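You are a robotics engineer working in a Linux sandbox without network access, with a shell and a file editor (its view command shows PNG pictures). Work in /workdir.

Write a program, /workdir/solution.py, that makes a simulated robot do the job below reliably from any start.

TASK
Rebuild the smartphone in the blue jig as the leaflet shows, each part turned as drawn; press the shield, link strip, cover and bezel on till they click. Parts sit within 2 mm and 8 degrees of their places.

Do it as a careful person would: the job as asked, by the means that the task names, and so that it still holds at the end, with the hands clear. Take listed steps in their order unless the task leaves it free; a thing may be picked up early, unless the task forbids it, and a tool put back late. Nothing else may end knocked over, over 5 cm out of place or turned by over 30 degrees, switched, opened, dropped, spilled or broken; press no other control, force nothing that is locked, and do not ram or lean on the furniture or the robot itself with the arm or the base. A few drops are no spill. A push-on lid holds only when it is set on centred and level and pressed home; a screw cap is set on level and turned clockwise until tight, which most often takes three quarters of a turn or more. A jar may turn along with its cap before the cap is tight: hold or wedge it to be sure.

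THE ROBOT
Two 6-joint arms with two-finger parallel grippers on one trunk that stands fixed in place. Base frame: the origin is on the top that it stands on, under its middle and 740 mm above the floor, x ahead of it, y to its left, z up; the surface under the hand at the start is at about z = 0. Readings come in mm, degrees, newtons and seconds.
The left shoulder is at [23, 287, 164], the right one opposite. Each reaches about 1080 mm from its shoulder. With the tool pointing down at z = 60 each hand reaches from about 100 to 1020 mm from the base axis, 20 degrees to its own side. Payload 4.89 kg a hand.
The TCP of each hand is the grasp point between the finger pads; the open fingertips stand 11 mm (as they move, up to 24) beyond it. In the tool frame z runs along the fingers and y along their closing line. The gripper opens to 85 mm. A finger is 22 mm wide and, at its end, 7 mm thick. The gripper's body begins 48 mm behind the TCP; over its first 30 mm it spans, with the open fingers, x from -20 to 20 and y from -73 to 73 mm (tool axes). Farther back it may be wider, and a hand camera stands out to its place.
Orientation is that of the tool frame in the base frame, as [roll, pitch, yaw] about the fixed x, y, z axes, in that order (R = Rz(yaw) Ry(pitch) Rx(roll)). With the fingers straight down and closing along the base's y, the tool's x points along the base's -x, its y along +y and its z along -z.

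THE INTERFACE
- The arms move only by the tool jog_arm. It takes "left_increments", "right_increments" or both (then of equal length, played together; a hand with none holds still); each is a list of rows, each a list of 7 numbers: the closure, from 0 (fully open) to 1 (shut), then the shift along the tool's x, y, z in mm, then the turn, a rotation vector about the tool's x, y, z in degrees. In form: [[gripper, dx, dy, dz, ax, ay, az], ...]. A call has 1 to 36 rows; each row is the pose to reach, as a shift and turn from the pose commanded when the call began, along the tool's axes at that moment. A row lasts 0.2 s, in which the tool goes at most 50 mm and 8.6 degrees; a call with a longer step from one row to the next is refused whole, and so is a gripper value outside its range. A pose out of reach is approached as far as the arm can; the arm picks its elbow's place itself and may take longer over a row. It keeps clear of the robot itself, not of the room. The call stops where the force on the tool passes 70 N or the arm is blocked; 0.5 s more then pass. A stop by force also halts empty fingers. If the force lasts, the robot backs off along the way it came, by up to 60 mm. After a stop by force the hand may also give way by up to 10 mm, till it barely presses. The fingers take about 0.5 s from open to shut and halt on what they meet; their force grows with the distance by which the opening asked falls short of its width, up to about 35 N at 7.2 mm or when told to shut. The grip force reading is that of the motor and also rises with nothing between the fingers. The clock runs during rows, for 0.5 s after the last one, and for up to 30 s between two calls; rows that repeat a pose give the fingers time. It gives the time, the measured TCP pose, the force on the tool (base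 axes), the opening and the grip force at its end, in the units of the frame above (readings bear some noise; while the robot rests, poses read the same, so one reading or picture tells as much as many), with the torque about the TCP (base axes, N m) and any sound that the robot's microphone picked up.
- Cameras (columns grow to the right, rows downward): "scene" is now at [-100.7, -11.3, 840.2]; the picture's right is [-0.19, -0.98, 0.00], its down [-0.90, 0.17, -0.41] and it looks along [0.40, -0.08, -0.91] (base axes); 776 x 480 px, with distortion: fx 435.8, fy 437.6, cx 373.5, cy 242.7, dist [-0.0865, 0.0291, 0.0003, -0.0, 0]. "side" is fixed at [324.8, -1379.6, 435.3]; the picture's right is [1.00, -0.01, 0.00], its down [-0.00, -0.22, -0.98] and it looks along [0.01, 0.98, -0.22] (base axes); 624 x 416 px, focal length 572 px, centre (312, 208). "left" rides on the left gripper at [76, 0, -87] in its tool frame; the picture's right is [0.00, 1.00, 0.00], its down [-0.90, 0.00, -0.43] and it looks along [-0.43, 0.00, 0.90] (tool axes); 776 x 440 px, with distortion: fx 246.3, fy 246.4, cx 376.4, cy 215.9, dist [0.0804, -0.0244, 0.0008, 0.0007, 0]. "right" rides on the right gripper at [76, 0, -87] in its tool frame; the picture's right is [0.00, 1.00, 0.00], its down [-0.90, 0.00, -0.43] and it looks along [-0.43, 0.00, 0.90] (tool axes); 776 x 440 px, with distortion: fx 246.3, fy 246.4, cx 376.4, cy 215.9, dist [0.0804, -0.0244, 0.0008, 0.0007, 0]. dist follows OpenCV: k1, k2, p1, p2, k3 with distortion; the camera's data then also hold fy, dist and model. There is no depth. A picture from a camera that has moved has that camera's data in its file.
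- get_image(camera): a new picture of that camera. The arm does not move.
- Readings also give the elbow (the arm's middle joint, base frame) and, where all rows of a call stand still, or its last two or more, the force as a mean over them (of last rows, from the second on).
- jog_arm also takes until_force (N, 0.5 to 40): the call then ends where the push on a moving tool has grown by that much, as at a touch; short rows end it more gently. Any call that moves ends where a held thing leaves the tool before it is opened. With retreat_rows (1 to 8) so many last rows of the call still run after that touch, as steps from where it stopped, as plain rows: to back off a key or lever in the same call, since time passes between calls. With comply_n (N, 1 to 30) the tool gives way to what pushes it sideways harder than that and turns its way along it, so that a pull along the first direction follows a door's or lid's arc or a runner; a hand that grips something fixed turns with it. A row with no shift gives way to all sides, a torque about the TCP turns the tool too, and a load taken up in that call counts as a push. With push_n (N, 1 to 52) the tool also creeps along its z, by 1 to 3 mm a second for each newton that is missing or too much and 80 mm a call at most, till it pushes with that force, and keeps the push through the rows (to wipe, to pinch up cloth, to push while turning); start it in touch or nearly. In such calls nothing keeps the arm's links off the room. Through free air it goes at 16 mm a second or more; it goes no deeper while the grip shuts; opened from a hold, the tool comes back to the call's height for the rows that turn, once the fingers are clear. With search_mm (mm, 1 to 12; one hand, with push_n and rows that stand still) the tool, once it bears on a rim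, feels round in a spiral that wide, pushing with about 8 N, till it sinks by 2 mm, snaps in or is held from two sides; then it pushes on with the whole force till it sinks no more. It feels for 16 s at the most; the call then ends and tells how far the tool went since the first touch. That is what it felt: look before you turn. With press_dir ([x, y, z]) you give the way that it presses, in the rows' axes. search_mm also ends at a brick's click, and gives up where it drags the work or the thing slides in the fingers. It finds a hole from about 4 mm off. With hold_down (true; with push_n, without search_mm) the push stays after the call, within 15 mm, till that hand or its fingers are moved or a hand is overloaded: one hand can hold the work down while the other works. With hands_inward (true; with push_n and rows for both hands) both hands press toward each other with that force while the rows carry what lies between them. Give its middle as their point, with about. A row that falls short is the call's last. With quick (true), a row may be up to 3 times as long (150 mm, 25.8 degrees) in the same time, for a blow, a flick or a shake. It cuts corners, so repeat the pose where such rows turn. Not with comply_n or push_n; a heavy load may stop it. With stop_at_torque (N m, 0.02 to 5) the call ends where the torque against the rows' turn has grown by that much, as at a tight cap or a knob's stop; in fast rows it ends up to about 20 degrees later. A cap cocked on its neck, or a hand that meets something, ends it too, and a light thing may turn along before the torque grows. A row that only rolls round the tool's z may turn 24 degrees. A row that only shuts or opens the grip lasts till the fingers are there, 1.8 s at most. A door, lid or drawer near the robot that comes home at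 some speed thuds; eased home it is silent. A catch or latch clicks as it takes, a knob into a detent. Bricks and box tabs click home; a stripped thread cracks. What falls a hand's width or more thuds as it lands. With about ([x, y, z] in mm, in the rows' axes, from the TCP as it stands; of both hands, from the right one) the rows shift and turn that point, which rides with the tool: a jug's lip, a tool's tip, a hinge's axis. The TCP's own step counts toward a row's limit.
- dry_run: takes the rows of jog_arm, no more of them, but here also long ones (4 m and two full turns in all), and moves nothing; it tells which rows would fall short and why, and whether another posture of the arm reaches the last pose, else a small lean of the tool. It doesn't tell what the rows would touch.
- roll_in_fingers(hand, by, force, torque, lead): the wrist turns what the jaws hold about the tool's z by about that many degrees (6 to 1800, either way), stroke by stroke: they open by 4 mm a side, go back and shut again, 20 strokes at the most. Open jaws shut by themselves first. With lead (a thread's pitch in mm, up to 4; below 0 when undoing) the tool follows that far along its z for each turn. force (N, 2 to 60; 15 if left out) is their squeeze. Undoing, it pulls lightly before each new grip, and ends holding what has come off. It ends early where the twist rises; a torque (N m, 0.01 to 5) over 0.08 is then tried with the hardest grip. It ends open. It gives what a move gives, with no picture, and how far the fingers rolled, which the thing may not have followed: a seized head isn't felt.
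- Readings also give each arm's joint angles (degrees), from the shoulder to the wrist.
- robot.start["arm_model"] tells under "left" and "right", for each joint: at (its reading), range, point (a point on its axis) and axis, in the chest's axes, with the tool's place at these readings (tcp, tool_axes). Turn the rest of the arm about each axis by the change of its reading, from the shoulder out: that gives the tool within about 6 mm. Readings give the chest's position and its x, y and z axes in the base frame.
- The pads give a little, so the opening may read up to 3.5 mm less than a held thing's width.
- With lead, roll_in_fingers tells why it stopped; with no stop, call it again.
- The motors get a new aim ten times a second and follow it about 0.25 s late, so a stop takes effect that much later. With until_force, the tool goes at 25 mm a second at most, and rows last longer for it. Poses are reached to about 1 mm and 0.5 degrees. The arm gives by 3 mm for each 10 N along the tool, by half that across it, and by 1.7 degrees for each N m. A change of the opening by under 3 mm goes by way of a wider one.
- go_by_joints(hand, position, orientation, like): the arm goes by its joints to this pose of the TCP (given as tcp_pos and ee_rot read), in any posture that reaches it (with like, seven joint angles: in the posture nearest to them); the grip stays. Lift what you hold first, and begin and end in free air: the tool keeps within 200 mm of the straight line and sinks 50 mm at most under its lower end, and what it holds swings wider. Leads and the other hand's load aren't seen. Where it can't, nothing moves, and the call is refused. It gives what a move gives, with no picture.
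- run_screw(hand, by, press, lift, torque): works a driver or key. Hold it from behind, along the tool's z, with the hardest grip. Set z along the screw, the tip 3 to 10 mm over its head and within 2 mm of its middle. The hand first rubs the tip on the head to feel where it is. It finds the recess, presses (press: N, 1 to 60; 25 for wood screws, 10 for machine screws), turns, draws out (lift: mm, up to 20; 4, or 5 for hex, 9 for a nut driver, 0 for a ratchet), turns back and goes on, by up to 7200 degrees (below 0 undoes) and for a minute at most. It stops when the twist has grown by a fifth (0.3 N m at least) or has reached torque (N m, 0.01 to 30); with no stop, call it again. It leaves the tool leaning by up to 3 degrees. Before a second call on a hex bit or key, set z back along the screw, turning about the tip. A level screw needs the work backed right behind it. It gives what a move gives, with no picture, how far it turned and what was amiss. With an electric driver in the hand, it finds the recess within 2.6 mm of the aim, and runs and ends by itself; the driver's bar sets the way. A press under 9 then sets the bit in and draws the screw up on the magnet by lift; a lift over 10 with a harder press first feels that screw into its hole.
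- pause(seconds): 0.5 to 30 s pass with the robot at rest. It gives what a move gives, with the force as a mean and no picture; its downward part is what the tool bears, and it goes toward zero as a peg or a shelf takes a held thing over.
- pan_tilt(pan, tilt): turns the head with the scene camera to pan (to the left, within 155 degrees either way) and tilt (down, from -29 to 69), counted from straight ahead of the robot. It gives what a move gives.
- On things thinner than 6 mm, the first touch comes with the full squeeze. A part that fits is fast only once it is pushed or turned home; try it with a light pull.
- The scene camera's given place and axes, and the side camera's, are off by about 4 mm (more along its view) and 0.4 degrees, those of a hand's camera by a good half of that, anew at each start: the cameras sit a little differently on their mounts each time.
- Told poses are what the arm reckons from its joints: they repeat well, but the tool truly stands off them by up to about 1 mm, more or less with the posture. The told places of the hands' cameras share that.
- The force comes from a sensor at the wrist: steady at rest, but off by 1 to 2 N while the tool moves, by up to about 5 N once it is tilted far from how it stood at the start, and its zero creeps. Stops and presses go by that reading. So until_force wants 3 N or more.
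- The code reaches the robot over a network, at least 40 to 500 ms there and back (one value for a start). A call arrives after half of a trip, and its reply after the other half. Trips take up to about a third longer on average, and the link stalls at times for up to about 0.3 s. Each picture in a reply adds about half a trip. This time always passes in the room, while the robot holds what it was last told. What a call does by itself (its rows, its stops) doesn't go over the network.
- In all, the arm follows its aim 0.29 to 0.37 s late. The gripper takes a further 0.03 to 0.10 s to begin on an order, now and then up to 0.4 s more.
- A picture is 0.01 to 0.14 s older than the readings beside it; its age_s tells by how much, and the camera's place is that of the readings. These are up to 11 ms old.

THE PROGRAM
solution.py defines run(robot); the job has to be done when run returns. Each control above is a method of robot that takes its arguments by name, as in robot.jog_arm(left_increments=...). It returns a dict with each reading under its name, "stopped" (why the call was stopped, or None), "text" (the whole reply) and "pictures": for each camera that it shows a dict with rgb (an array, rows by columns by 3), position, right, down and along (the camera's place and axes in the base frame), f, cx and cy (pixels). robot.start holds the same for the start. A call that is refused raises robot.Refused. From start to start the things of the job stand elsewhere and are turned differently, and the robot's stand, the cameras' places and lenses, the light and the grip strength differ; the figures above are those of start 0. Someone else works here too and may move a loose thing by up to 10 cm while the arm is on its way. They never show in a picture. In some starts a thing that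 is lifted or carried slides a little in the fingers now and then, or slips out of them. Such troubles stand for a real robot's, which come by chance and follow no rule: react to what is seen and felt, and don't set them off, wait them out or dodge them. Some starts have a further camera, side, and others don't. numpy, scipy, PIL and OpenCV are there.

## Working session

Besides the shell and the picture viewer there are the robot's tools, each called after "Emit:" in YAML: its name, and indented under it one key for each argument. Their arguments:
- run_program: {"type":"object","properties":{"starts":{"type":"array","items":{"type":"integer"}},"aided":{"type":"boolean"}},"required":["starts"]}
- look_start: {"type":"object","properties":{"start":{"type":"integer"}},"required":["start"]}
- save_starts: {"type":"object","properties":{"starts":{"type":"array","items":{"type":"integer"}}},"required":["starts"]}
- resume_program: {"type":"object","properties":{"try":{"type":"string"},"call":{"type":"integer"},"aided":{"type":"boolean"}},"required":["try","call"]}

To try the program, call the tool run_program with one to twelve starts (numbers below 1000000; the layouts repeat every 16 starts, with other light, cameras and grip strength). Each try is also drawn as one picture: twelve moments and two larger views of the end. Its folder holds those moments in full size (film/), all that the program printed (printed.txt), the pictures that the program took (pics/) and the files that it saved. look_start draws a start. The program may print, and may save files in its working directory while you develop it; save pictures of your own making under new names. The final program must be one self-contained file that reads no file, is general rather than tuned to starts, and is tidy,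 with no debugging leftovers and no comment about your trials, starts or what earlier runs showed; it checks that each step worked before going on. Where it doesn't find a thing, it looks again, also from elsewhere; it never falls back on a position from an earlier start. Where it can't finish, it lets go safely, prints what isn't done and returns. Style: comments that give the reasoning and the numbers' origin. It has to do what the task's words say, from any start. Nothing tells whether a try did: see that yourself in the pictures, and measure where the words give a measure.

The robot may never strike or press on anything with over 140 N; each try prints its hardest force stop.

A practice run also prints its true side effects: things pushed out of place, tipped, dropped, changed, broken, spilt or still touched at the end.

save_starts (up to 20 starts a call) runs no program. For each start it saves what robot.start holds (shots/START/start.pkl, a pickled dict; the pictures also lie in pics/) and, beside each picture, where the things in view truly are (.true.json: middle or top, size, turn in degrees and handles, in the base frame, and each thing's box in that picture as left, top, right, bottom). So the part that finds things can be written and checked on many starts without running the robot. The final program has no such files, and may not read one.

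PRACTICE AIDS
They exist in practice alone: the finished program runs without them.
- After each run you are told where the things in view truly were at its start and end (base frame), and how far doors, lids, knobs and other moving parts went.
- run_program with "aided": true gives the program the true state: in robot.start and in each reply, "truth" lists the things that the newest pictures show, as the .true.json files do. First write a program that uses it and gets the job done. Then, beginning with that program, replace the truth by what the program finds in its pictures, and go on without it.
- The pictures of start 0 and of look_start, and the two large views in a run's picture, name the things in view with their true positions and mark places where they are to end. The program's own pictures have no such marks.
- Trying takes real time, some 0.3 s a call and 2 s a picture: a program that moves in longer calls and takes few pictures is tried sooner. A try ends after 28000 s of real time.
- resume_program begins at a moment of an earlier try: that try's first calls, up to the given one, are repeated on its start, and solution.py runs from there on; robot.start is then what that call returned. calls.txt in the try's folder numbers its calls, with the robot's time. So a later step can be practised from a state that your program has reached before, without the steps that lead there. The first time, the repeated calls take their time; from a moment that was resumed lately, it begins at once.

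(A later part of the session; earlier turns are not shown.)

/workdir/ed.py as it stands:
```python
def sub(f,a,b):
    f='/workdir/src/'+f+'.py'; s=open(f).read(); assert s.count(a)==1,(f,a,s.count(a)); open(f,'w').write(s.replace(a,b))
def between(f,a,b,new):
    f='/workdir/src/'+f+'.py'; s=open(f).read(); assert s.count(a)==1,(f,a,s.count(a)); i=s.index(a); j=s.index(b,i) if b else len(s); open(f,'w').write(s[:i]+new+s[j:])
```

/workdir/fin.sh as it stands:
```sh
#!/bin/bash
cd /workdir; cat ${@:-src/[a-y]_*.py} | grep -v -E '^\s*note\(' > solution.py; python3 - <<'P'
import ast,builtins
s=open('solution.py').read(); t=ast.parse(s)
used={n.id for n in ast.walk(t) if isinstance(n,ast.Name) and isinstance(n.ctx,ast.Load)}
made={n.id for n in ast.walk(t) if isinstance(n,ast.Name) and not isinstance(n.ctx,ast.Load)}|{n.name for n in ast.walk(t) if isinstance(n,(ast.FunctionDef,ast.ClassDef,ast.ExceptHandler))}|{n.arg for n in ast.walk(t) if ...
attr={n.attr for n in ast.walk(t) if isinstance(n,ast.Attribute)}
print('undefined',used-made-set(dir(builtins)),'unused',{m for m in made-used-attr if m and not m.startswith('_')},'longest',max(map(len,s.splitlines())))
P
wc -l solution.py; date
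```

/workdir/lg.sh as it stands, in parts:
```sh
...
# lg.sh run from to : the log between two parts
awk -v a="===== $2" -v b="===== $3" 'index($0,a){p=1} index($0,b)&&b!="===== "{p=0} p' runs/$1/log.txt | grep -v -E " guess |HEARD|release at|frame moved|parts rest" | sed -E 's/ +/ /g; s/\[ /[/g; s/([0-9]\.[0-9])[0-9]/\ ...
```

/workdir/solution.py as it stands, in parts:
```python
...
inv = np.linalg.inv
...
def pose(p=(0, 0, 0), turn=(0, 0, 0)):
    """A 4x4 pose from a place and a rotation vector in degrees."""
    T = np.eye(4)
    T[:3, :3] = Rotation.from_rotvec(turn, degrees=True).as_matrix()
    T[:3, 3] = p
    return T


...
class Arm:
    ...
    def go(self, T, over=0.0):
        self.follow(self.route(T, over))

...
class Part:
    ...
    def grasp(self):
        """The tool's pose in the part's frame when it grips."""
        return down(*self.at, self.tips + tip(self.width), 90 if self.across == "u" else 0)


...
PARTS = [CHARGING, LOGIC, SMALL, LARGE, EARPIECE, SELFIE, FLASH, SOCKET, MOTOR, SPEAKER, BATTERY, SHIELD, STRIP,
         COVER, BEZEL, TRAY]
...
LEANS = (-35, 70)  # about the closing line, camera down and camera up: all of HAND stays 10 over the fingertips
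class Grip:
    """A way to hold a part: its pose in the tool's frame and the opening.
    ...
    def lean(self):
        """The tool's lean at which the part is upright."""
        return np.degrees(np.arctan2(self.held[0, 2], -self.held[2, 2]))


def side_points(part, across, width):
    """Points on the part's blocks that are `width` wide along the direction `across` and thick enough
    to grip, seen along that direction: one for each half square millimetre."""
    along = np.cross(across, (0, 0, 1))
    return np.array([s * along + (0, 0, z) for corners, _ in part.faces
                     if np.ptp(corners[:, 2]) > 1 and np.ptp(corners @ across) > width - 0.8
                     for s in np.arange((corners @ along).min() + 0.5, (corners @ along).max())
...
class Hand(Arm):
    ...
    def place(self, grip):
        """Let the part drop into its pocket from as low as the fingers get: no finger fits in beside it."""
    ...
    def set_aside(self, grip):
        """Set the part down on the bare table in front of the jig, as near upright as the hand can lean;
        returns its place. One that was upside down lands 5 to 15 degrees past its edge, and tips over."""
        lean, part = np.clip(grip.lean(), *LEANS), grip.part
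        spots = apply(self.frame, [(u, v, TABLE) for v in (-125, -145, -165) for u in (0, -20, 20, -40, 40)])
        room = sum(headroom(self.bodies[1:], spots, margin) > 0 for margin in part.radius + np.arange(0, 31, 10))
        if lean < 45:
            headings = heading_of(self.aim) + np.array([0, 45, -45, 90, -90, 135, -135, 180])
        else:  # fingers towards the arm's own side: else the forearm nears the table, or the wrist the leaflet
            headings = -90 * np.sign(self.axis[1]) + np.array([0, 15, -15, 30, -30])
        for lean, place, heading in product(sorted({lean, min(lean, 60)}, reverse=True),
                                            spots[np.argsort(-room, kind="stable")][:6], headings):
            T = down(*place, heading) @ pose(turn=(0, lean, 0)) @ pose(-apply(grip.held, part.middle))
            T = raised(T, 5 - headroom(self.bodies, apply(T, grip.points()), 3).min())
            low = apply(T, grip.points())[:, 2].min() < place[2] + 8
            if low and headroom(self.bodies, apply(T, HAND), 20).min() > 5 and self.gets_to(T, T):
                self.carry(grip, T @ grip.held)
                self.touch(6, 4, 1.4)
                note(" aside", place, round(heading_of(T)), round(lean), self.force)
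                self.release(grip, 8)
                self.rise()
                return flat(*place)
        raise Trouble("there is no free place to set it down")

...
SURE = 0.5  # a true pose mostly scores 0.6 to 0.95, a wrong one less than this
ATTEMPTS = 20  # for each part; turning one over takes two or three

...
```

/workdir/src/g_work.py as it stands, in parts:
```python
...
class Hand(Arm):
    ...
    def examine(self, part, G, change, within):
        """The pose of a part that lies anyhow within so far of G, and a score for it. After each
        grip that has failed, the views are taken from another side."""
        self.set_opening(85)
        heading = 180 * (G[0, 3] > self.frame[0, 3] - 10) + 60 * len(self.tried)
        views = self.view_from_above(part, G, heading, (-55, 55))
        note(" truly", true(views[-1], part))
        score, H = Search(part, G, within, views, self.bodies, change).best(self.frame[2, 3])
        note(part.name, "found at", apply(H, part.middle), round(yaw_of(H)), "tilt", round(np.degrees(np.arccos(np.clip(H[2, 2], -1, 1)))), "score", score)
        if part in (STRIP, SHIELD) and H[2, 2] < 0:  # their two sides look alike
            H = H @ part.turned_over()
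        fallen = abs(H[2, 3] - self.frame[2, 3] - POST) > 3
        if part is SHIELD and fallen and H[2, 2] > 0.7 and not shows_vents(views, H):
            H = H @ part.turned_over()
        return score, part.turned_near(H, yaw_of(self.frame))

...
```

```bash
cd /workdir; for r in 041_start104 041_start101; do echo "#### $r"; grep -E "=====|FLIP|found at|truly|aside|way:|STOPPED|TROUBLE|FAILED|vents|DRAG" runs/$r/log.txt | sed -E 's/ +/ /g; s/\[ /[/g; s/([0-9]\.[0-9])[0-9]/\1/g; s/\.0([],])/\1/g; s/ tips \[[^]]*\]//; s/found at//' | cut -c1-120 | awk '/=====/{h=$0;next} {if(h){print h;h=""} print}' | awk '/truly/{sub(/^[0-9]+ truly/,""); t=$0; next} {print $0 t; t=""}'; done
```

```text
#### 041_start104
254 ===== small camera cpu 19.7
271 FLIPPING small camera
282 aside [151.9 -9.9 -0.1 ] -120 70 [-0.8 1.9 -0.5]
304 small camera  [153.2 -7.7 6.4] -31 tilt 89 score 0.7 ([153, -8, 7], 149, 'tilt', 90)
304 way: w 13.0 lean -35 -> 54 False
326 aside [151.9 -29.9 -0.1 ] -90 54 [-1.2 1.4 2.4]
347 small camera  [151.4 -30. 2.7] -2 tilt 0 score 0.9 ([151, -30, 3], -2, 'tilt', 0)
347 way: w 13 lean 0 -> 0 True
658 ===== steel shield cpu 32.5
675 FLIPPING steel shield
686 aside [152.1 -9.8 -0.1 ] -120 70 [-0.5 2.6 0.4]
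708 steel shield  [147.3 -17.3 1.7 ] 146 tilt 7 score 0.8 ([148, -17, 1], 147, 'tilt', 180)
708 vents 0.0
708 way: w 22 lean -35 -> 138 False
738 aside [132.1 -9.7 -0.1 ] -120 70 [-0.3 2.5 -0.2]
760 steel shield  [128.7 -16.4 0.6 ] 150 tilt 0 score 0.9 ([129, -17, 1], -30, 'tilt', 0)
760 vents 0.1949749
760 way: w 22 lean 0 -> 0 True
807 ===== link strip cpu 52.7
824 FLIPPING link strip
834 aside [112.1 -29.7 -0.1 ] -90 70 [-1. 1.4 0. ]
855 link strip  [110.0 -65.3 1.1] 175 tilt 180 score 1.0 ([110, -65, 1], 175, 'tilt', 180)
855 way: w 8 lean 0 -> 0 True
1091 TROUBLE it does not sit in its place
1108 link strip  [257.8 -52.8 26.4] 90 tilt 180 score 0.8 ([258, -53, 28], 90, 'tilt', 180)
1108 way: w 8 lean -35 -> 145 False
1151 TROUBLE the left hand did not get to [112. -65. 78.]
1154 STOPPED stopped in row 10 (left hand): the held thing left the tool; the comma left [111.8 -65.3 85. ] 6.1 heading 
1203 link strip  [139.5 -152.2 15.8] -113 tilt 90 score 0.2 ([80, -31, 4], 63, 'tilt', 90)
1237 link strip  [286.6 -33.0 26] -1 tilt 45 score -0.1 ([80, -31, 4], 63, 'tilt', 90)
1275 DRAGGED [139.5 -152.2 19.9] [-0. -1.] False
1277 TROUBLE the fingers find no room round it
1319 link strip  [137.3 -151.3 17.4] 67 tilt 90 score 0.3 ([80, -31, 4], 63, 'tilt', 90)
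1385 link strip  [82.8 -31.5 -0.1] -158 tilt 90 score 0.1 ([80, -31, 4], 63, 'tilt', 90)
1446 DRAGGED [137.3 -151.3 21.5 ] [-0. -1.] False
1448 TROUBLE the fingers find no room round it
1493 link strip  [136.6 -153.3 13.6] 120 tilt 98 score 0.2 ([80, -31, 4], 63, 'tilt', 90)
1580 DRAGGED [136.6 -153.3 18.6 ] [-0. -1.] False
1582 TROUBLE the fingers find no room round it
1624 link strip  [135.3 -151.6 14.3] 68 tilt 90 score 0.2 ([80, -31, 4], 63, 'tilt', 90)
1692 link strip  [82.3 -27.8 0] 60 tilt 45 score 0.0 ([80, -31, 4], 63, 'tilt', 90)
1758 link strip  [102.4 -136.7 3.9] 68 tilt 90 score -0.0 ([80, -31, 4], 63, 'tilt', 90)
1795 DRAGGED [135.3 -151.6 18.4 ] [-0. -1.] False
1797 TROUBLE the fingers find no room round it
1815 link strip  [138.2 -152.5 15.2 ] 109 tilt 96 score 0.1 ([80, -31, 4], 63, 'tilt', 90)
1911 DRAGGED [138.2 -152.5 19.6 ] [-0. -1.] False
1913 TROUBLE the fingers find no room round it
1931 link strip  [136.3 -151.8 17.4] 68 tilt 90 score 0.3 ([80, -31, 4], 63, 'tilt', 90)
2027 link strip  [105. -134.6 8.5] 112 tilt 135 score -0.0 ([80, -31, 4], 63, 'tilt', 90)
2064 DRAGGED [136.3 -151.8 21.5 ] [-0. -1.] False
2067 TROUBLE the fingers find no room round it
2084 link strip  [134.3 -154.1 15.4] 107 tilt 96 score 0.2 ([80, -31, 4], 63, 'tilt', 90)
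2180 DRAGGED [134.3 -154.1 20. ] [-0. -1.] False
2182 TROUBLE the fingers find no room round it
2186 FAILED link strip the link strip could not be fitted
#### 041_start101
192 ===== charging board cpu 18.0
219 FLIPPING charging board
228 aside [131.8 -30.0 -0.2 ] -90 70 [-0.9 0.9 0.8]
252 charging board  [132.7 -42.9 2.7] -88 tilt 177 score 0.8 ([133, -43, 2], 91, 'tilt', 177)
252 way: w 12.4 lean -35 -> 142 False
299 aside [131.8 -30.0 -0.2 ] -90 70 [-1.7 1.5 1.8]
323 charging board  [132.0 -43.4 1.7 ] 90 tilt 0 score 0.7 ([132, -44, 2], 89, 'tilt', 0)
323 way: w 12.4 lean 0 -> 0 True
491 ===== earpiece cpu 66.9
511 FLIPPING earpiece
520 aside [151.8 -30.0 -0.2 ] -90 70 [-1.5 1.1 0.4]
543 earpiece  [151.8 -38.7 2.3 ] 90 tilt 178 score 0.8 ([152, -39, 2], 90, 'tilt', 180)
543 way: w 10 lean -35 -> 144 False
574 aside [151.8 -30.0 -0.2 ] -90 70 [-1.2 1.4 1.3]
598 earpiece  [150.3 -38.8 2. ] 90 tilt 0 score 0.9 ([150, -39, 2], 90, 'tilt', 0)
598 way: w 10 lean 0 -> 0 True
636 ===== selfie camera cpu 81.7
656 FLIPPING selfie camera
665 aside [151.8 -30.0 -0.2 ] -90 70 [-1.2 1.2 0.5]
689 selfie camera  [152.0 -20.5 2.8] -90 tilt 8 score 0.8 ([152, -21, 2], -91, 'tilt', 0)
689 way: w 11 lean 0 -> -4 True
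703 TROUBLE it is not in the fingers
725 selfie camera  [158.0 -20.8 1.8] -1 tilt 0 score 0.8 ([158, -21, 2], -91, 'tilt', 0)
725 way: w 11 lean 0 -> 0 True
799 ===== headphone socket cpu 88.9
818 FLIPPING headphone socket
828 aside [151.8 -30.0 -0.2 ] -90 70 [-1.4 1.4 1.5]
852 headphone socket  [151.9 -27.8 6.1] 0 tilt 93 score 0.6 ([152, -28, 6], -180, 'tilt', 90)
852 way: w 11 lean -35 -> 58 False
880 aside [151.8 -30.0 -0.2 ] -90 58 [-0.9 1.6 2.2]
904 headphone socket  [152.9 -29.5 2.4] -4 tilt 177 score 0.9 ([153, -30, 2], 176, 'tilt', 180)
904 way: w 11 lean -35 -> 142 False
938 aside [151.8 -30.0 -0.2 ] -90 70 [-1.3 0.6 1.7]
962 headphone socket  [151.6 -6.7 3] -1 tilt 172 score 0.8 ([152, -7, 2], -1, 'tilt', 180)
962 way: w 12.4 lean -35 -> 138 False
995 aside [151.8 -30.0 -0.2 ] -90 70 [-1.5 1.2 2. ]
1019 headphone socket  [155.6 -13.8 2.6] -135 tilt 174 score 0.9 ([156, -14, 2], 45, 'tilt', 180)
1019 way: w 12.4 lean -35 -> 139 False
1050 aside [151.8 -30.0 -0.2 ] -90 70 [-1.4 0.7 1.8]
1074 headphone socket  [153.0 -17.6 2] 60 tilt 180 score 0.9 ([153, -18, 2], 59, 'tilt', 180)
1074 way: w 11 lean -35 -> 145 False
1108 aside [151.8 -30.0 -0.2 ] -90 70 [-1. 0.8 2.9]
1131 headphone socket  [154.4 -6.3 2] 4 tilt 180 score 0.9 ([154, -6, 2], -176, 'tilt', 180)
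1131 way: w 11 lean -35 -> 145 False
1165 aside [151.8 -30.0 -0.2 ] -90 70 [-1.3 0.5 2.6]
1189 headphone socket  [152.6 -9.1 2] 0 tilt 180 score 0.9 ([153, -9, 2], 0, 'tilt', 180)
1189 way: w 11 lean -35 -> 145 False
1222 aside [151.8 -30.0 -0.2 ] -90 70 [-1.7 0.6 3. ]
1246 headphone socket  [151.8 -15. 2.4] 180 tilt 176 score 0.8 ([152, -15, 2], 180, 'tilt', 180)
1246 way: w 11 lean -35 -> 141 False
1274 aside [151.8 -30.0 -0.2 ] -90 70 [-1.6 0.8 2.3]
1298 headphone socket  [152.1 -11.7 6.1] 177 tilt 91 score 0.7 ([152, -12, 6], 177, 'tilt', 90)
1298 way: w 11 lean -35 -> 56 False
1325 aside [151.8 -30.0 -0.2 ] -90 56 [-1.1 1.5 3. ]
1332 FAILED headphone socket the headphone socket could not be fitted
1442 ===== steel shield cpu 179.0
1460 steel shield  [265.1 55.8 14. ] 92 tilt 0 score 0.7 ([265, 56, 14], -88, 'tilt', 0)
1480 FLIPPING steel shield
1489 aside [111.8 -30.1 -0.2 ] -90 70 [-1.3 1.3 2.8]
1513 steel shield  [110.8 -39.2 0.5 ] 175 tilt 0 score 0.7 ([111, -39, 1], 176, 'tilt', 180)
1513 vents 0.0
1513 way: w 22 lean -35 -> 145 False
1546 aside [111.8 -30.1 -0.2 ] -90 70 [-1.1 1.3 3.1]
1570 steel shield  [111.4 -39.4 0.5 ] 0 tilt 0 score 0.8 ([111, -40, 1], 0, 'tilt', 0)
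1570 vents 0.354812
1570 way: w 22 lean 0 -> 0 True
```

```bash
cd /workdir; python3 - <<'P'
from ed import *
sub('g_work','''        returns its place. One that was upside down lands 5 to 15 degrees past its edge, and tips over."""
        lean, part = np.clip(grip.lean(), *LEANS), grip.part
''','''        returns its place."""
        lean, part = grip.set_down_lean(), grip.part
''')
sub('f_grip','''        return np.degrees(np.arctan2(self.held[0, 2], -self.held[2, 2]))
''','''        return np.degrees(np.arctan2(self.held[0, 2], -self.held[2, 2]))

    def set_down_lean(self):
        """The lean at which to let go. A part that is upside down gets only some 15 degrees past its edge.
        From there a thin one tips over; a stubby one would fall back, and is stood on its edge for a second go."""
        u, v, thickness = self.part.hi - self.part.lo
        tips_over = self.lean() - LEANS[1] < np.degrees(np.arctan2(u + v - self.width, thickness))
        return np.clip(self.lean() - 90 * (not tips_over), *LEANS)
''')
sub('h_job','''ATTEMPTS = 20  # for each part; turning one over takes two or three''','''ATTEMPTS = 20  # for each part; turning one over takes three or more''')
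P
python3 - <<'P'
from dev import *
for p in PARTS:
    o=[]
    for l in (145,138,55,0,-50,-145):
        g=Grip(p,inv(p.grasp()@pose(turn=(0,-l,0))),p.width); o.append((round(g.lean()),round(g.set_down_lean())))
    print(p.name,o)
P
./fin.sh; cp solution.py old/final_b.py; rm -rf old/src8; cp -r src old/src8; grep -n -i -E "start [0-9]|trial|run [0-9]|earlier|debug" solution.py
```

```text
charging board [(-145, -35), (-138, -35), (-55, -35), (0, 0), (50, 50), (145, 70)]
logic board [(-145, -35), (-138, -35), (-55, -35), (0, 0), (50, 50), (145, 70)]
small camera [(-145, -35), (-138, -35), (-55, -35), (0, 0), (50, 50), (145, 55)]
large camera [(-145, -35), (-138, -35), (-55, -35), (0, 0), (50, 50), (145, 55)]
earpiece [(-145, -35), (-138, -35), (-55, -35), (0, 0), (50, 50), (145, 70)]
selfie camera [(-145, -35), (-138, -35), (-55, -35), (0, 0), (50, 50), (145, 55)]
flash [(-145, -35), (-138, -35), (-55, -35), (0, 0), (50, 50), (145, 55)]
headphone socket [(-145, -35), (-138, -35), (-55, -35), (0, 0), (50, 50), (145, 55)]
vibration motor [(-145, -35), (-138, -35), (-55, -35), (0, 0), (50, 50), (145, 55)]
loudspeaker [(-145, -35), (-138, -35), (-55, -35), (0, 0), (50, 50), (145, 70)]
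battery [(-145, -35), (-138, -35), (-55, -35), (0, 0), (50, 50), (145, 70)]
steel shield [(-145, -35), (-138, -35), (-55, -35), (0, 0), (50, 50), (145, 70)]
link strip [(-145, -35), (-138, -35), (-55, -35), (0, 0), (50, 50), (145, 70)]
back cover [(-145, -35), (-138, -35), (-55, -35), (0, 0), (50, 50), (145, 70)]
camera bezel [(-145, -35), (-138, -35), (-55, -35), (0, 0), (50, 50), (145, 70)]
SIM tray [(-145, -35), (-138, -35), (-55, -35), (0, 0), (50, 50), (145, 70)]
undefined set() unused {'run'} longest 120
1620 solution.py
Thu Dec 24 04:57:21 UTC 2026
```

Emit:
run_program:
  starts: [412,413,414,415,416,417,418,419,420,421,422,423]

```text
start 412: the program ran to its end; ended at 843 s after 512 calls; force stops 0; side effects: none; picture: runs/042_start412/film.png
truly, at the start (base frame, mm): large camera middle [376.0, 189.0, 16.0], turned -78.0 degrees; small camera middle [301.0, 180.0, 16.0], turned -83.0 degrees; selfie camera middle [318.0, 126.0, 15.0], turned -78.0 degrees; flash module middle [325.0, 70.0, 15.0], turned -87.0 degrees; earpiece middle [390.0, 78.0, 15.0], turned -82.0 degrees; loudspeaker middle [229.0, -314.0, 15.0], turned -69.0 degrees; headphone socket middle [233.0, -237.0, 15.0], turned -76.0 degrees; flat battery middle [343.0, -179.0, 15.0], turned -69.0 degrees; charging board middle [170.0, -263.0, 15.0], turned -72.0 degrees; logic board middle [383.0, 134.0, 15.0], turned -79.0 degrees; sim tray middle [206.0, 102.0, 14.0], turned -83.0 degrees; steel shield middle [263.0, 62.0, 14.0], turned -83.0 degrees; link strip middle [247.0, -180.0, 14.0], turned -72.0 degrees; back cover middle [337.0, -279.0, 15.0], turned -72.0 degrees; camera bezel middle [220.0, 170.0, 15.0], turned -83.0 degrees; smartphone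 leaflet middle [555.0, -56.0, 133.0], turned -88.0 degrees
truly, at the end (base frame, mm): large camera middle [332.0, -11.0, 26.0], turned -90.0 degrees; small camera middle [316.0, -11.0, 26.0], turned -91.0 degrees; selfie camera middle [334.0, -26.0, 25.0], turned -91.0 degrees; flash module middle [321.0, -26.0, 25.0], turned -90.0 degrees; earpiece middle [335.0, -45.0, 25.0], turned -90.0 degrees; loudspeaker middle [234.0, -31.0, 25.0], turned -90.0 degrees; headphone socket middle [220.0, -9.0, 25.0], turned -90.0 degrees; flat battery middle [265.0, -25.0, 25.0], turned -90.0 degrees; charging board middle [220.0, -37.0, 25.0], turned -90.0 degrees; logic board middle [308.0, -40.0, 25.0], turned -90.0 degrees; sim tray middle [299.0, -10.0, 24.0], turned -90.0 degrees; steel shield middle [301.0, -35.0, 27.0], turned -90.0 degrees; link strip middle [258.0, -52.0, 27.0], turned -90.0 degrees; back cover middle [277.0, -30.0, 28.0], turned -90.0 degrees; camera bezel middle [324.0, -17.0, 31.0], turned -90.0 degrees; smartphone frame middle [277.0, -30.0, 23.0], turned -90.0 degrees
The phone is rebuilt.

start 413: the program ran to its end; ended at 741 s after 506 calls; force stops 0; side effects: none; picture: runs/042_start413/film.png
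truly, at the start (base frame, mm): large camera middle [335.0, 176.0, 16.0], turned -78.0 degrees; small camera middle [260.0, 166.0, 16.0], turned -82.0 degrees; selfie camera middle [277.0, 111.0, 15.0], turned -78.0 degrees; flash module middle [285.0, 56.0, 15.0], turned -86.0 degrees; earpiece middle [350.0, 65.0, 15.0], turned -81.0 degrees; loudspeaker middle [207.0, -274.0, 15.0], turned -88.0 degrees; headphone socket middle [237.0, -203.0, 15.0], turned -95.0 degrees; flat battery middle [359.0, -183.0, 15.0], turned -88.0 degrees; charging board middle [168.0, -207.0, 15.0], turned -91.0 degrees; logic board middle [343.0, 120.0, 15.0], turned -78.0 degrees; sim tray middle [165.0, 87.0, 14.0], turned -82.0 degrees; steel shield middle [223.0, 48.0, 14.0], turned -82.0 degrees; link strip middle [268.0, -153.0, 14.0], turned -91.0 degrees; back cover middle [321.0, -277.0, 15.0], turned -91.0 degrees; camera bezel middle [178.0, 155.0, 15.0], turned -82.0 degrees; yellow phone middle [509.0, 295.0, 31.0], turned -90.0 degrees
truly, at the end (base frame, mm): loudspeaker middle [285.0, -81.0, 25.0], turned -90.0 degrees; headphone socket middle [271.0, -59.0, 25.0], turned -90.0 degrees; flat battery middle [316.0, -75.0, 25.0], turned -90.0 degrees; charging board middle [270.0, -87.0, 25.0], turned -89.0 degrees; logic board middle [359.0, -90.0, 25.0], turned -90.0 degrees; sim tray middle [349.0, -59.0, 24.0], turned -90.0 degrees; steel shield middle [352.0, -85.0, 27.0], turned -90.0 degrees; link strip middle [309.0, -102.0, 27.0], turned -90.0 degrees; back cover middle [327.0, -80.0, 28.0], turned -90.0 degrees; camera bezel middle [375.0, -67.0, 31.0], turned -90.0 degrees; parts rest middle [255.0, 108.0, 7.0], turned -82.0 degrees; smartphone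 frame middle [327.0, -80.0, 23.0], turned -90.0 degrees
The phone is rebuilt.

start 414: the program ran to its end; ended at 2831 s after 1325 calls; force stops 0; side effects: none; picture: runs/042_start414/film.png
truly, at the start (base frame, mm): large camera middle [384.0, 166.0, 16.0], turned -91.0 degrees; small camera middle [309.0, 173.0, 16.0], turned -96.0 degrees; selfie camera middle [313.0, 117.0, 15.0], turned -91.0 degrees; flash module middle [307.0, 61.0, 15.0], turned -100.0 degrees; earpiece middle [373.0, 54.0, 15.0], turned -95.0 degrees; vibration motor middle [305.0, -208.0, 15.0], turned -99.0 degrees; loudspeaker middle [214.0, -269.0, 15.0], turned -95.0 degrees; flat battery middle [375.0, -196.0, 15.0], turned -94.0 degrees; charging board middle [183.0, -198.0, 15.0], turned -97.0 degrees; logic board middle [379.0, 110.0, 15.0], turned -92.0 degrees; sim tray middle [199.0, 119.0, 14.0], turned -96.0 degrees; steel shield middle [246.0, 67.0, 14.0], turned -96.0 degrees; link strip middle [287.0, -156.0, 14.0], turned -98.0 degrees; back cover middle [327.0, -284.0, 15.0], turned -98.0 degrees; camera bezel middle [227.0, 182.0, 15.0], turned -96.0 degrees; yellow phone middle [459.0, 345.0, 31.0], turned -90.0 degrees
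truly, at the end (base frame, mm): large camera middle [333.0, -10.0, 26.0], turned -90.0 degrees; small camera middle [316.0, -10.0, 26.0], turned -90.0 degrees; selfie camera middle [334.0, -25.0, 25.0], turned -90.0 degrees; flash module middle [322.0, -25.0, 25.0], turned -90.0 degrees; earpiece middle [335.0, -44.0, 25.0], turned -90.0 degrees; vibration motor middle [234.0, -8.0, 25.0], turned -91.0 degrees; loudspeaker middle [234.0, -31.0, 25.0], turned -90.0 degrees; headphone socket middle [221.0, -8.0, 25.0], turned -90.0 degrees; flat battery middle [266.0, -24.0, 25.0], turned -89.0 degrees; charging board middle [221.0, -36.0, 25.0], turned -90.0 degrees; logic board middle [309.0, -39.0, 25.0], turned -90.0 degrees; sim tray middle [199.0, 119.0, 14.0], turned -96.0 degrees; steel shield middle [302.0, -34.0, 27.0], turned -90.0 degrees; link strip middle [227.0, -128.0, 5.0], turned -111.0 degrees; back cover middle [327.0, -287.0, 15.0], turned -97.0 degrees; camera bezel middle [227.0, 182.0, 15.0], turned -96.0 degrees
link strip: it does not sit in its place
link strip: the left hand did not get to [112. -65.  78.]
link strip: it does not sit in its place
link strip: the left hand did not get to [112. -66.  78.]
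link strip: it does not sit in its place
link strip: the left hand did not get to [113. -66.  79.]
link strip: the fingers find no room round it
link strip: it does not sit in its place
link strip: the left hand did not get to [112. -66.  79.]
link strip: it does not sit in its place
link strip: the left hand did not get to [113. -66.  78.]
link strip: it is not in the fingers
link strip: the fingers find no room round it
link strip: it is not in the fingers
link strip: the fingers find no room round it
link strip: it is not in the fingers
link strip: the fingers find no room round it
link strip: it is not in the fingers
link strip: the fingers find no room round it
link strip: the fingers met something on their way round it
Stopped: the link strip could not be fitted. Not fitted: link strip, back cover, camera bezel, SIM tray

start 415: the program ran to its end; ended at 933 s after 515 calls; force stops 0; side effects: none; picture: runs/042_start415/film.png
truly, at the start (base frame, mm): large camera middle [384.0, 200.0, 16.0], turned -101.0 degrees; small camera middle [310.0, 220.0, 16.0], turned -105.0 degrees; flash module middle [291.0, 110.0, 15.0], turned -109.0 degrees; earpiece middle [354.0, 92.0, 15.0], turned -104.0 degrees; vibration motor middle [248.0, -196.0, 15.0], turned -84.0 degrees; loudspeaker middle [176.0, -278.0, 15.0], turned -79.0 degrees; headphone socket middle [194.0, -203.0, 15.0], turned -86.0 degrees; flat battery middle [312.0, -165.0, 15.0], turned -79.0 degrees; charging board middle [128.0, -218.0, 15.0], turned -82.0 degrees; logic board middle [369.0, 146.0, 15.0], turned -101.0 degrees; sim tray middle [193.0, 185.0, 14.0], turned -105.0 degrees; steel shield middle [231.0, 126.0, 14.0], turned -105.0 degrees; link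 strip middle [217.0, -150.0, 14.0], turned -82.0 degrees; back cover middle [289.0, -263.0, 15.0], turned -82.0 degrees; camera bezel middle [231.0, 242.0, 15.0], turned -105.0 degrees; smartphone leaflet middle [561.0, -33.0, 133.0], turned -91.0 degrees
truly, at the end (base frame, mm): large camera middle [333.0, -11.0, 26.0], turned -90.0 degrees; small camera middle [317.0, -11.0, 26.0], turned -90.0 degrees; flash module middle [322.0, -26.0, 25.0], turned -90.0 degrees; earpiece middle [335.0, -45.0, 25.0], turned -90.0 degrees; vibration motor middle [235.0, -9.0, 25.0], turned -93.0 degrees; loudspeaker middle [235.0, -31.0, 25.0], turned -89.0 degrees; headphone socket middle [221.0, -9.0, 25.0], turned -90.0 degrees; flat battery middle [266.0, -25.0, 25.0], turned -90.0 degrees; charging board middle [221.0, -37.0, 25.0], turned -90.0 degrees; logic board middle [309.0, -40.0, 25.0], turned -90.0 degrees; sim tray middle [299.0, -10.0, 24.0], turned -90.0 degrees; steel shield middle [302.0, -35.0, 27.0], turned -90.0 degrees; link strip middle [259.0, -52.0, 27.0], turned -91.0 degrees; back cover middle [277.0, -30.0, 28.0], turned -90.0 degrees; camera bezel middle [325.0, -18.0, 31.0], turned -90.0 degrees; smartphone frame middle [277.0, -30.0, 23.0], turned -90.0 degrees
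The phone is rebuilt.

start 416: the program ran to its end; ended at 870 s after 532 calls; force stops 0; side effects: none; picture: runs/042_start416/film.png
truly, at the start (base frame, mm): large camera middle [285.0, 204.0, 16.0], turned -56.0 degrees; small camera middle [219.0, 166.0, 16.0], turned -60.0 degrees; selfie camera middle [255.0, 123.0, 15.0], turned -56.0 degrees; flash module middle [283.0, 74.0, 15.0], turned -65.0 degrees; earpiece middle [341.0, 106.0, 15.0], turned -59.0 degrees; vibration motor middle [306.0, -273.0, 15.0], turned -86.0 degrees; loudspeaker middle [231.0, -353.0, 15.0], turned -82.0 degrees; headphone socket middle [252.0, -278.0, 15.0], turned -88.0 degrees; flat battery middle [372.0, -245.0, 15.0], turned -81.0 degrees; charging board middle [185.0, -291.0, 15.0], turned -84.0 degrees; logic board middle [313.0, 155.0, 15.0], turned -56.0 degrees; sim tray middle [161.0, 58.0, 14.0], turned -60.0 degrees; steel shield middle [229.0, 43.0, 14.0], turned -60.0 degrees; link strip middle [277.0, -226.0, 14.0], turned -85.0 degrees; back cover middle [345.0, -342.0, 15.0], turned -85.0 degrees; camera bezel middle [148.0, 126.0, 15.0], turned -60.0 degrees
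truly, at the end (base frame, mm): large camera middle [382.0, -61.0, 26.0], turned -90.0 degrees; small camera middle [366.0, -61.0, 26.0], turned -90.0 degrees; selfie camera middle [384.0, -76.0, 25.0], turned -90.0 degrees; flash module middle [371.0, -76.0, 25.0], turned -90.0 degrees; earpiece middle [385.0, -96.0, 25.0], turned -91.0 degrees; loudspeaker middle [284.0, -81.0, 25.0], turned -91.0 degrees; flat battery middle [315.0, -75.0, 25.0], turned -90.0 degrees; charging board middle [270.0, -87.0, 25.0], turned -90.0 degrees; logic board middle [359.0, -90.0, 25.0], turned -90.0 degrees; sim tray middle [349.0, -60.0, 24.0], turned -90.0 degrees; steel shield middle [352.0, -85.0, 27.0], turned -90.0 degrees; link strip middle [308.0, -102.0, 27.0], turned -90.0 degrees; back cover middle [327.0, -80.0, 28.0], turned -90.0 degrees; camera bezel middle [374.0, -68.0, 31.0], turned -90.0 degrees; parts rest middle [236.0, 112.0, 7.0], turned -60.0 degrees; smartphone frame middle [327.0, -80.0, 23.0], turned -90.0 degrees
steel shield: the left hand was stopped: stopped in row 8 (left hand): the held thing left the tool; the commanded pose is now the measured one
The phone is rebuilt.

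start 417: the program ran to its end; ended at 839 s after 502 calls; force stops 0; side effects: none; picture: runs/042_start417/film.png
truly, at the start (base frame, mm): large camera middle [373.0, 182.0, 16.0], turned -89.0 degrees; small camera middle [297.0, 186.0, 16.0], turned -93.0 degrees; selfie camera middle [304.0, 130.0, 15.0], turned -88.0 degrees; flash module middle [301.0, 74.0, 15.0], turned -97.0 degrees; earpiece middle [366.0, 70.0, 15.0], turned -92.0 degrees; vibration motor middle [304.0, -237.0, 15.0], turned -114.0 degrees; loudspeaker middle [201.0, -271.0, 15.0], turned -110.0 degrees; headphone socket middle [255.0, -216.0, 15.0], turned -116.0 degrees; flat battery middle [376.0, -243.0, 15.0], turned -109.0 degrees; charging board middle [190.0, -195.0, 15.0], turned -113.0 degrees; logic board middle [369.0, 126.0, 15.0], turned -89.0 degrees; sim tray middle [189.0, 127.0, 14.0], turned -93.0 degrees; steel shield middle [239.0, 77.0, 14.0], turned -93.0 degrees; link strip middle [302.0, -182.0, 14.0], turned -113.0 degrees; back cover middle [306.0, -316.0, 15.0], turned -113.0 degrees; camera bezel middle [215.0, 191.0, 15.0], turned -93.0 degrees
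truly, at the end (base frame, mm): large camera middle [332.0, -11.0, 26.0], turned -89.0 degrees; earpiece middle [335.0, -45.0, 25.0], turned -90.0 degrees; vibration motor middle [235.0, -9.0, 25.0], turned -93.0 degrees; loudspeaker middle [235.0, -31.0, 25.0], turned -90.0 degrees; headphone socket middle [221.0, -9.0, 25.0], turned -90.0 degrees; flat battery middle [266.0, -25.0, 25.0], turned -90.0 degrees; charging board middle [221.0, -37.0, 25.0], turned -90.0 degrees; logic board middle [309.0, -40.0, 25.0], turned -90.0 degrees; sim tray middle [299.0, -10.0, 24.0], turned -90.0 degrees; steel shield middle [302.0, -35.0, 27.0], turned -89.0 degrees; link strip middle [259.0, -52.0, 27.0], turned -90.0 degrees; back cover middle [277.0, -30.0, 28.0], turned -90.0 degrees; camera bezel middle [325.0, -18.0, 31.0], turned -90.0 degrees; smartphone frame middle [277.0, -30.0, 23.0], turned -90.0 degrees; parts rest middle [282.0, 131.0, 7.0], turned -93.0 degrees; smartphone leaflet middle [572.0, -22.0, 133.0], turned -91.0 degrees
The phone is rebuilt.

start 418: the program ran to its end; ended at 887 s after 524 calls; force stops 0; side effects: none; picture: runs/042_start418/film.png
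truly, at the start (base frame, mm): large camera middle [287.0, 188.0, 16.0], turned -86.0 degrees; small camera middle [211.0, 188.0, 16.0], turned -90.0 degrees; selfie camera middle [221.0, 132.0, 15.0], turned -85.0 degrees; flash module middle [221.0, 76.0, 15.0], turned -94.0 degrees; earpiece middle [287.0, 76.0, 15.0], turned -89.0 degrees; vibration motor middle [208.0, -205.0, 15.0], turned -78.0 degrees; loudspeaker middle [144.0, -293.0, 15.0], turned -74.0 degrees; headphone socket middle [155.0, -217.0, 15.0], turned -80.0 degrees; flat battery middle [269.0, -169.0, 15.0], turned -74.0 degrees; charging board middle [90.0, -238.0, 15.0], turned -77.0 degrees; logic board middle [287.0, 132.0, 15.0], turned -86.0 degrees; sim tray middle [107.0, 123.0, 14.0], turned -90.0 degrees; steel shield middle [159.0, 76.0, 14.0], turned -90.0 degrees; link strip middle [174.0, -162.0, 14.0], turned -77.0 degrees; back cover middle [255.0, -268.0, 15.0], turned -77.0 degrees; camera bezel middle [129.0, 188.0, 15.0], turned -90.0 degrees
truly, at the end (base frame, mm): large camera middle [333.0, -11.0, 26.0], turned -90.0 degrees; small camera middle [317.0, -11.0, 26.0], turned -90.0 degrees; selfie camera middle [334.0, -26.0, 25.0], turned -91.0 degrees; flash module middle [322.0, -26.0, 25.0], turned -90.0 degrees; earpiece middle [335.0, -45.0, 25.0], turned -89.0 degrees; loudspeaker middle [235.0, -31.0, 25.0], turned -90.0 degrees; flat battery middle [266.0, -25.0, 25.0], turned -90.0 degrees; charging board middle [221.0, -37.0, 25.0], turned -90.0 degrees; logic board middle [309.0, -40.0, 25.0], turned -90.0 degrees; sim tray middle [299.0, -9.0, 24.0], turned -90.0 degrees; steel shield middle [302.0, -35.0, 27.0], turned -90.0 degrees; link strip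 middle [259.0, -52.0, 27.0], turned -89.0 degrees; back cover middle [277.0, -30.0, 28.0], turned -90.0 degrees; camera bezel middle [325.0, -18.0, 31.0], turned -90.0 degrees; smartphone leaflet middle [506.0, -51.0, 133.0], turned -89.0 degrees; smartphone frame middle [277.0, -30.0, 23.0], turned -90.0 degrees
The phone is rebuilt.

start 419: the program ran to its end; ended at 852 s after 523 calls; force stops 0; side effects: none; picture: runs/042_start419/film.png
truly, at the start (base frame, mm): large camera middle [346.0, 138.0, 16.0], turned -99.0 degrees; small camera middle [272.0, 156.0, 16.0], turned -103.0 degrees; selfie camera middle [269.0, 99.0, 15.0], turned -98.0 degrees; flash module middle [256.0, 44.0, 15.0], turned -107.0 degrees; earpiece middle [320.0, 29.0, 15.0], turned -102.0 degrees; vibration motor middle [299.0, -267.0, 15.0], turned -99.0 degrees; loudspeaker middle [208.0, -327.0, 15.0], turned -95.0 degrees; headphone socket middle [246.0, -259.0, 15.0], turned -101.0 degrees; flat battery middle [370.0, -254.0, 15.0], turned -94.0 degrees; charging board middle [178.0, -256.0, 15.0], turned -97.0 degrees; logic board middle [333.0, 84.0, 15.0], turned -99.0 degrees; sim tray middle [156.0, 115.0, 14.0], turned -103.0 degrees; steel shield middle [196.0, 58.0, 14.0], turned -103.0 degrees; link strip middle [282.0, -214.0, 14.0], turned -98.0 degrees; back cover middle [321.0, -343.0, 15.0], turned -98.0 degrees; camera bezel middle [192.0, 174.0, 15.0], turned -103.0 degrees
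truly, at the end (base frame, mm): large camera middle [383.0, -61.0, 26.0], turned -90.0 degrees; small camera middle [367.0, -61.0, 26.0], turned -89.0 degrees; selfie camera middle [385.0, -76.0, 25.0], turned -90.0 degrees; flash module middle [372.0, -76.0, 25.0], turned -90.0 degrees; earpiece middle [385.0, -95.0, 25.0], turned -90.0 degrees; loudspeaker middle [285.0, -81.0, 25.0], turned -90.0 degrees; headphone socket middle [271.0, -59.0, 25.0], turned -90.0 degrees; flat battery middle [315.0, -75.0, 25.0], turned -90.0 degrees; charging board middle [270.0, -87.0, 25.0], turned -90.0 degrees; logic board middle [359.0, -90.0, 25.0], turned -90.0 degrees; sim tray middle [349.0, -59.0, 24.0], turned -90.0 degrees; steel shield middle [353.0, -84.0, 27.0], turned -90.0 degrees; link strip middle [309.0, -102.0, 27.0], turned -90.0 degrees; back cover middle [327.0, -80.0, 28.0], turned -90.0 degrees; camera bezel middle [375.0, -68.0, 31.0], turned -90.0 degrees; parts rest middle [247.0, 104.0, 7.0], turned -103.0 degrees
The phone is rebuilt.

start 420: the program ran to its end; ended at 799 s after 525 calls; force stops 0; side effects: none; picture: runs/042_start420/film.png
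truly, at the start (base frame, mm): large camera middle [277.0, 226.0, 16.0], turned -83.0 degrees; small camera middle [201.0, 223.0, 16.0], turned -87.0 degrees; selfie camera middle [214.0, 167.0, 15.0], turned -83.0 degrees; flash module middle [216.0, 111.0, 15.0], turned -92.0 degrees; earpiece middle [282.0, 114.0, 15.0], turned -87.0 degrees; loudspeaker middle [214.0, -308.0, 15.0], turned -75.0 degrees; flat battery middle [342.0, -185.0, 15.0], turned -75.0 degrees; charging board middle [162.0, -251.0, 15.0], turned -78.0 degrees; logic board middle [280.0, 170.0, 15.0], turned -84.0 degrees; sim tray middle [100.0, 153.0, 14.0], turned -88.0 degrees; steel shield middle [154.0, 109.0, 14.0], turned -88.0 degrees; link strip middle [246.0, -177.0, 14.0], turned -78.0 degrees; back cover middle [326.0, -285.0, 15.0], turned -78.0 degrees; camera bezel middle [119.0, 219.0, 15.0], turned -88.0 degrees; yellow phone middle [459.0, 345.0, 31.0], turned -90.0 degrees; smartphone leaflet middle [530.0, -102.0, 133.0], turned -88.0 degrees
truly, at the end (base frame, mm): large camera middle [332.0, -11.0, 26.0], turned -91.0 degrees; small camera middle [316.0, -11.0, 26.0], turned -90.0 degrees; selfie camera middle [334.0, -26.0, 25.0], turned -89.0 degrees; flash module middle [321.0, -26.0, 25.0], turned -90.0 degrees; earpiece middle [334.0, -46.0, 25.0], turned -90.0 degrees; loudspeaker middle [234.0, -32.0, 25.0], turned -90.0 degrees; flat battery middle [265.0, -25.0, 25.0], turned -89.0 degrees; charging board middle [220.0, -37.0, 25.0], turned -90.0 degrees; logic board middle [308.0, -40.0, 25.0], turned -90.0 degrees; sim tray middle [299.0, -10.0, 24.0], turned -90.0 degrees; steel shield middle [301.0, -35.0, 27.0], turned -90.0 degrees; link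 strip middle [258.0, -52.0, 27.0], turned -90.0 degrees; back cover middle [277.0, -30.0, 28.0], turned -90.0 degrees; camera bezel middle [324.0, -18.0, 31.0], turned -90.0 degrees; smartphone frame middle [277.0, -30.0, 23.0], turned -90.0 degrees; smartphone leaflet middle [530.0, -102.0, 133.0], turned -88.0 degrees
The phone is rebuilt.

start 421: the program ran to its end; ended at 2800 s after 1249 calls; force stops 0; side effects: none; picture: runs/042_start421/film.png
truly, at the start (base frame, mm): large camera middle [389.0, 172.0, 16.0], turned -84.0 degrees; small camera middle [313.0, 169.0, 16.0], turned -88.0 degrees; selfie camera middle [325.0, 114.0, 15.0], turned -83.0 degrees; flash module middle [327.0, 58.0, 15.0], turned -92.0 degrees; earpiece middle [393.0, 60.0, 15.0], turned -87.0 degrees; vibration motor middle [284.0, -214.0, 15.0], turned -72.0 degrees; loudspeaker middle [230.0, -308.0, 15.0], turned -68.0 degrees; headphone socket middle [233.0, -231.0, 15.0], turned -75.0 degrees; flat battery middle [342.0, -171.0, 15.0], turned -68.0 degrees; charging board middle [171.0, -259.0, 15.0], turned -71.0 degrees; logic board middle [391.0, 116.0, 15.0], turned -84.0 degrees; sim tray middle [211.0, 101.0, 14.0], turned -88.0 degrees; steel shield middle [265.0, 56.0, 14.0], turned -88.0 degrees; link strip middle [245.0, -174.0, 14.0], turned -71.0 degrees; back cover middle [338.0, -272.0, 15.0], turned -71.0 degrees; camera bezel middle [231.0, 167.0, 15.0], turned -88.0 degrees
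truly, at the end (base frame, mm): large camera middle [332.0, -10.0, 26.0], turned -91.0 degrees; earpiece middle [335.0, -44.0, 25.0], turned -90.0 degrees; vibration motor middle [235.0, -8.0, 25.0], turned -97.0 degrees; loudspeaker middle [235.0, -31.0, 25.0], turned -90.0 degrees; headphone socket middle [221.0, -8.0, 25.0], turned -90.0 degrees; flat battery middle [266.0, -24.0, 25.0], turned -90.0 degrees; charging board middle [220.0, -36.0, 25.0], turned -90.0 degrees; logic board middle [310.0, -40.0, 25.0], turned -90.0 degrees; sim tray middle [211.0, 101.0, 14.0], turned -88.0 degrees; steel shield middle [303.0, -35.0, 27.0], turned -91.0 degrees; link strip middle [125.0, 18.0, 1.0], turned -177.0 degrees; back cover middle [338.0, -272.0, 15.0], turned -71.0 degrees; camera bezel middle [231.0, 167.0, 15.0], turned -88.0 degrees; smartphone frame middle [277.0, -30.0, 23.0], turned -90.0 degrees; parts rest middle [303.0, 113.0, 7.0], turned -88.0 degrees
link strip: the left hand was stopped: stopped in row 10 (left hand): the held thing left the tool; the commanded pose is now the measured one
link strip: it does not sit in its place
link strip: the left hand did not get to [112. -66.  78.]
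link strip: it does not sit in its place
link strip: the left hand did not get to [112. -65.  78.]
link strip: it does not sit in its place
link strip: the left hand did not get to [112. -66.  78.]
link strip: it does not sit in its place
link strip: it is not in the fingers
link strip: it is not in the fingers
link strip: it is not in the fingers
link strip: it is not in the fingers
link strip: it is not in the fingers
link strip: the fingers met something on their way round it
link strip: the left hand was stopped: stopped in row 4 (left hand): the held thing left the tool; the commanded pose is now the measured one
link strip: it is not in the fingers
link strip: it is not in the fingers
link strip: it is not in the fingers
link strip: it is not in the fingers
Stopped: the link strip could not be fitted. Not fitted: link strip, back cover, camera bezel, SIM tray

start 422: the program ran to its end; ended at 935 s after 501 calls; force stops 0; side effects: none; picture: runs/042_start422/film.png
truly, at the start (base frame, mm): large camera middle [432.0, 161.0, 16.0], turned -85.0 degrees; small camera middle [356.0, 160.0, 16.0], turned -90.0 degrees; selfie camera middle [366.0, 104.0, 15.0], turned -85.0 degrees; flash module middle [366.0, 48.0, 15.0], turned -94.0 degrees; earpiece middle [432.0, 49.0, 15.0], turned -89.0 degrees; vibration motor middle [319.0, -276.0, 15.0], turned -107.0 degrees; loudspeaker middle [220.0, -322.0, 15.0], turned -103.0 degrees; headphone socket middle [267.0, -261.0, 15.0], turned -109.0 degrees; flat battery middle [390.0, -273.0, 15.0], turned -102.0 degrees; charging board middle [200.0, -248.0, 15.0], turned -106.0 degrees; logic board middle [432.0, 105.0, 15.0], turned -86.0 degrees; sim tray middle [252.0, 95.0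, 14.0], turned -90.0 degrees; steel shield middle [304.0, 48.0, 14.0], turned -90.0 degrees; link strip middle [310.0, -221.0, 14.0], turned -106.0 degrees; back cover middle [330.0, -354.0, 15.0], turned -106.0 degrees; camera bezel middle [274.0, 160.0, 15.0], turned -90.0 degrees
truly, at the end (base frame, mm): large camera middle [382.0, -61.0, 26.0], turned -90.0 degrees; earpiece middle [385.0, -95.0, 25.0], turned -92.0 degrees; vibration motor middle [284.0, -58.0, 25.0], turned -92.0 degrees; loudspeaker middle [284.0, -81.0, 25.0], turned -89.0 degrees; headphone socket middle [270.0, -59.0, 25.0], turned -90.0 degrees; flat battery middle [316.0, -75.0, 25.0], turned -90.0 degrees; charging board middle [270.0, -87.0, 25.0], turned -90.0 degrees; logic board middle [359.0, -90.0, 25.0], turned -90.0 degrees; sim tray middle [349.0, -59.0, 24.0], turned -90.0 degrees; steel shield middle [352.0, -85.0, 27.0], turned -90.0 degrees; link strip middle [308.0, -102.0, 27.0], turned -90.0 degrees; back cover middle [327.0, -80.0, 28.0], turned -90.0 degrees; camera bezel middle [375.0, -68.0, 31.0], turned -90.0 degrees; parts rest middle [344.0, 104.0, 7.0], turned -90.0 degrees; smartphone frame middle [327.0, -80.0, 23.0], turned -90.0 degrees
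The phone is rebuilt.

start 423: the program ran to its end; ended at 1610 s after 880 calls; force stops 0; side effects: none; picture: runs/042_start423/film.png
truly, at the start (base frame, mm): large camera middle [293.0, 185.0, 16.0], turned -60.0 degrees; small camera middle [225.0, 152.0, 16.0], turned -64.0 degrees; selfie camera middle [258.0, 106.0, 15.0], turned -60.0 degrees; flash module middle [282.0, 56.0, 15.0], turned -69.0 degrees; earpiece middle [342.0, 84.0, 15.0], turned -63.0 degrees; vibration motor middle [316.0, -251.0, 15.0], turned -64.0 degrees; loudspeaker middle [277.0, -353.0, 15.0], turned -59.0 degrees; headphone socket middle [268.0, -276.0, 15.0], turned -66.0 degrees; flat battery middle [366.0, -200.0, 15.0], turned -59.0 degrees; charging board middle [211.0, -313.0, 15.0], turned -62.0 degrees; logic board middle [318.0, 135.0, 15.0], turned -60.0 degrees; sim tray middle [159.0, 49.0, 14.0], turned -64.0 degrees; steel shield middle [226.0, 29.0, 14.0], turned -64.0 degrees; link strip middle [272.0, -218.0, 14.0], turned -62.0 degrees; back cover middle [378.0, -300.0, 15.0], turned -62.0 degrees; camera bezel middle [151.0, 117.0, 15.0], turned -64.0 degrees
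truly, at the end (base frame, mm): large camera middle [383.0, -61.0, 26.0], turned -90.0 degrees; small camera middle [366.0, -61.0, 26.0], turned -88.0 degrees; selfie camera middle [384.0, -76.0, 25.0], turned -88.0 degrees; flash module middle [372.0, -76.0, 25.0], turned -90.0 degrees; earpiece middle [386.0, -95.0, 25.0], turned -91.0 degrees; loudspeaker middle [285.0, -81.0, 25.0], turned -90.0 degrees; headphone socket middle [271.0, -59.0, 25.0], turned -90.0 degrees; flat battery middle [315.0, -75.0, 25.0], turned -90.0 degrees; charging board middle [271.0, -87.0, 25.0], turned -90.0 degrees; logic board middle [359.0, -90.0, 25.0], turned -91.0 degrees; sim tray middle [349.0, -60.0, 24.0], turned -90.0 degrees; steel shield middle [352.0, -85.0, 27.0], turned -91.0 degrees; link strip middle [309.0, -102.0, 27.0], turned -90.0 degrees; back cover middle [327.0, -80.0, 28.0], turned -90.0 degrees; camera bezel middle [375.0, -68.0, 31.0], turned -90.0 degrees; parts rest middle [238.0, 97.0, 7.0], turned -64.0 degrees
link strip: it does not sit in its place
link strip: it does not sit in its place
link strip: it is not in the fingers
link strip: it is not in the fingers
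link strip: it is not in the fingers
link strip: it is not in the fingers
The phone is rebuilt.
```

```bash
cd /workdir; ls runs/042_start414 | head; head -3 runs/042_start414/calls.txt | cut -c1-250; ls runs/042_start414/pics | wc -l; for s in 414 421 423; do echo "## $s"; grep -n -E "snap|pop|click" runs/042_start$s/calls.txt | cut -c1-200 | head -5; done; ls runs/042_start414/pics | sed -n 1,12p
```

```text
calls.txt
film
film.png
pics
printed.txt
solution.py
1 1.0 s go_by_joints
2 4.5 s jog_arm
3 12.0 s jog_arm
546
## 414
## 421
## 423
000_left.json
000_left.png
000_right.json
000_right.png
000_scene.json
000_scene.png
000_side.json
000_side.png
010_scene.json
010_scene.png
016_right.json
016_right.png
```

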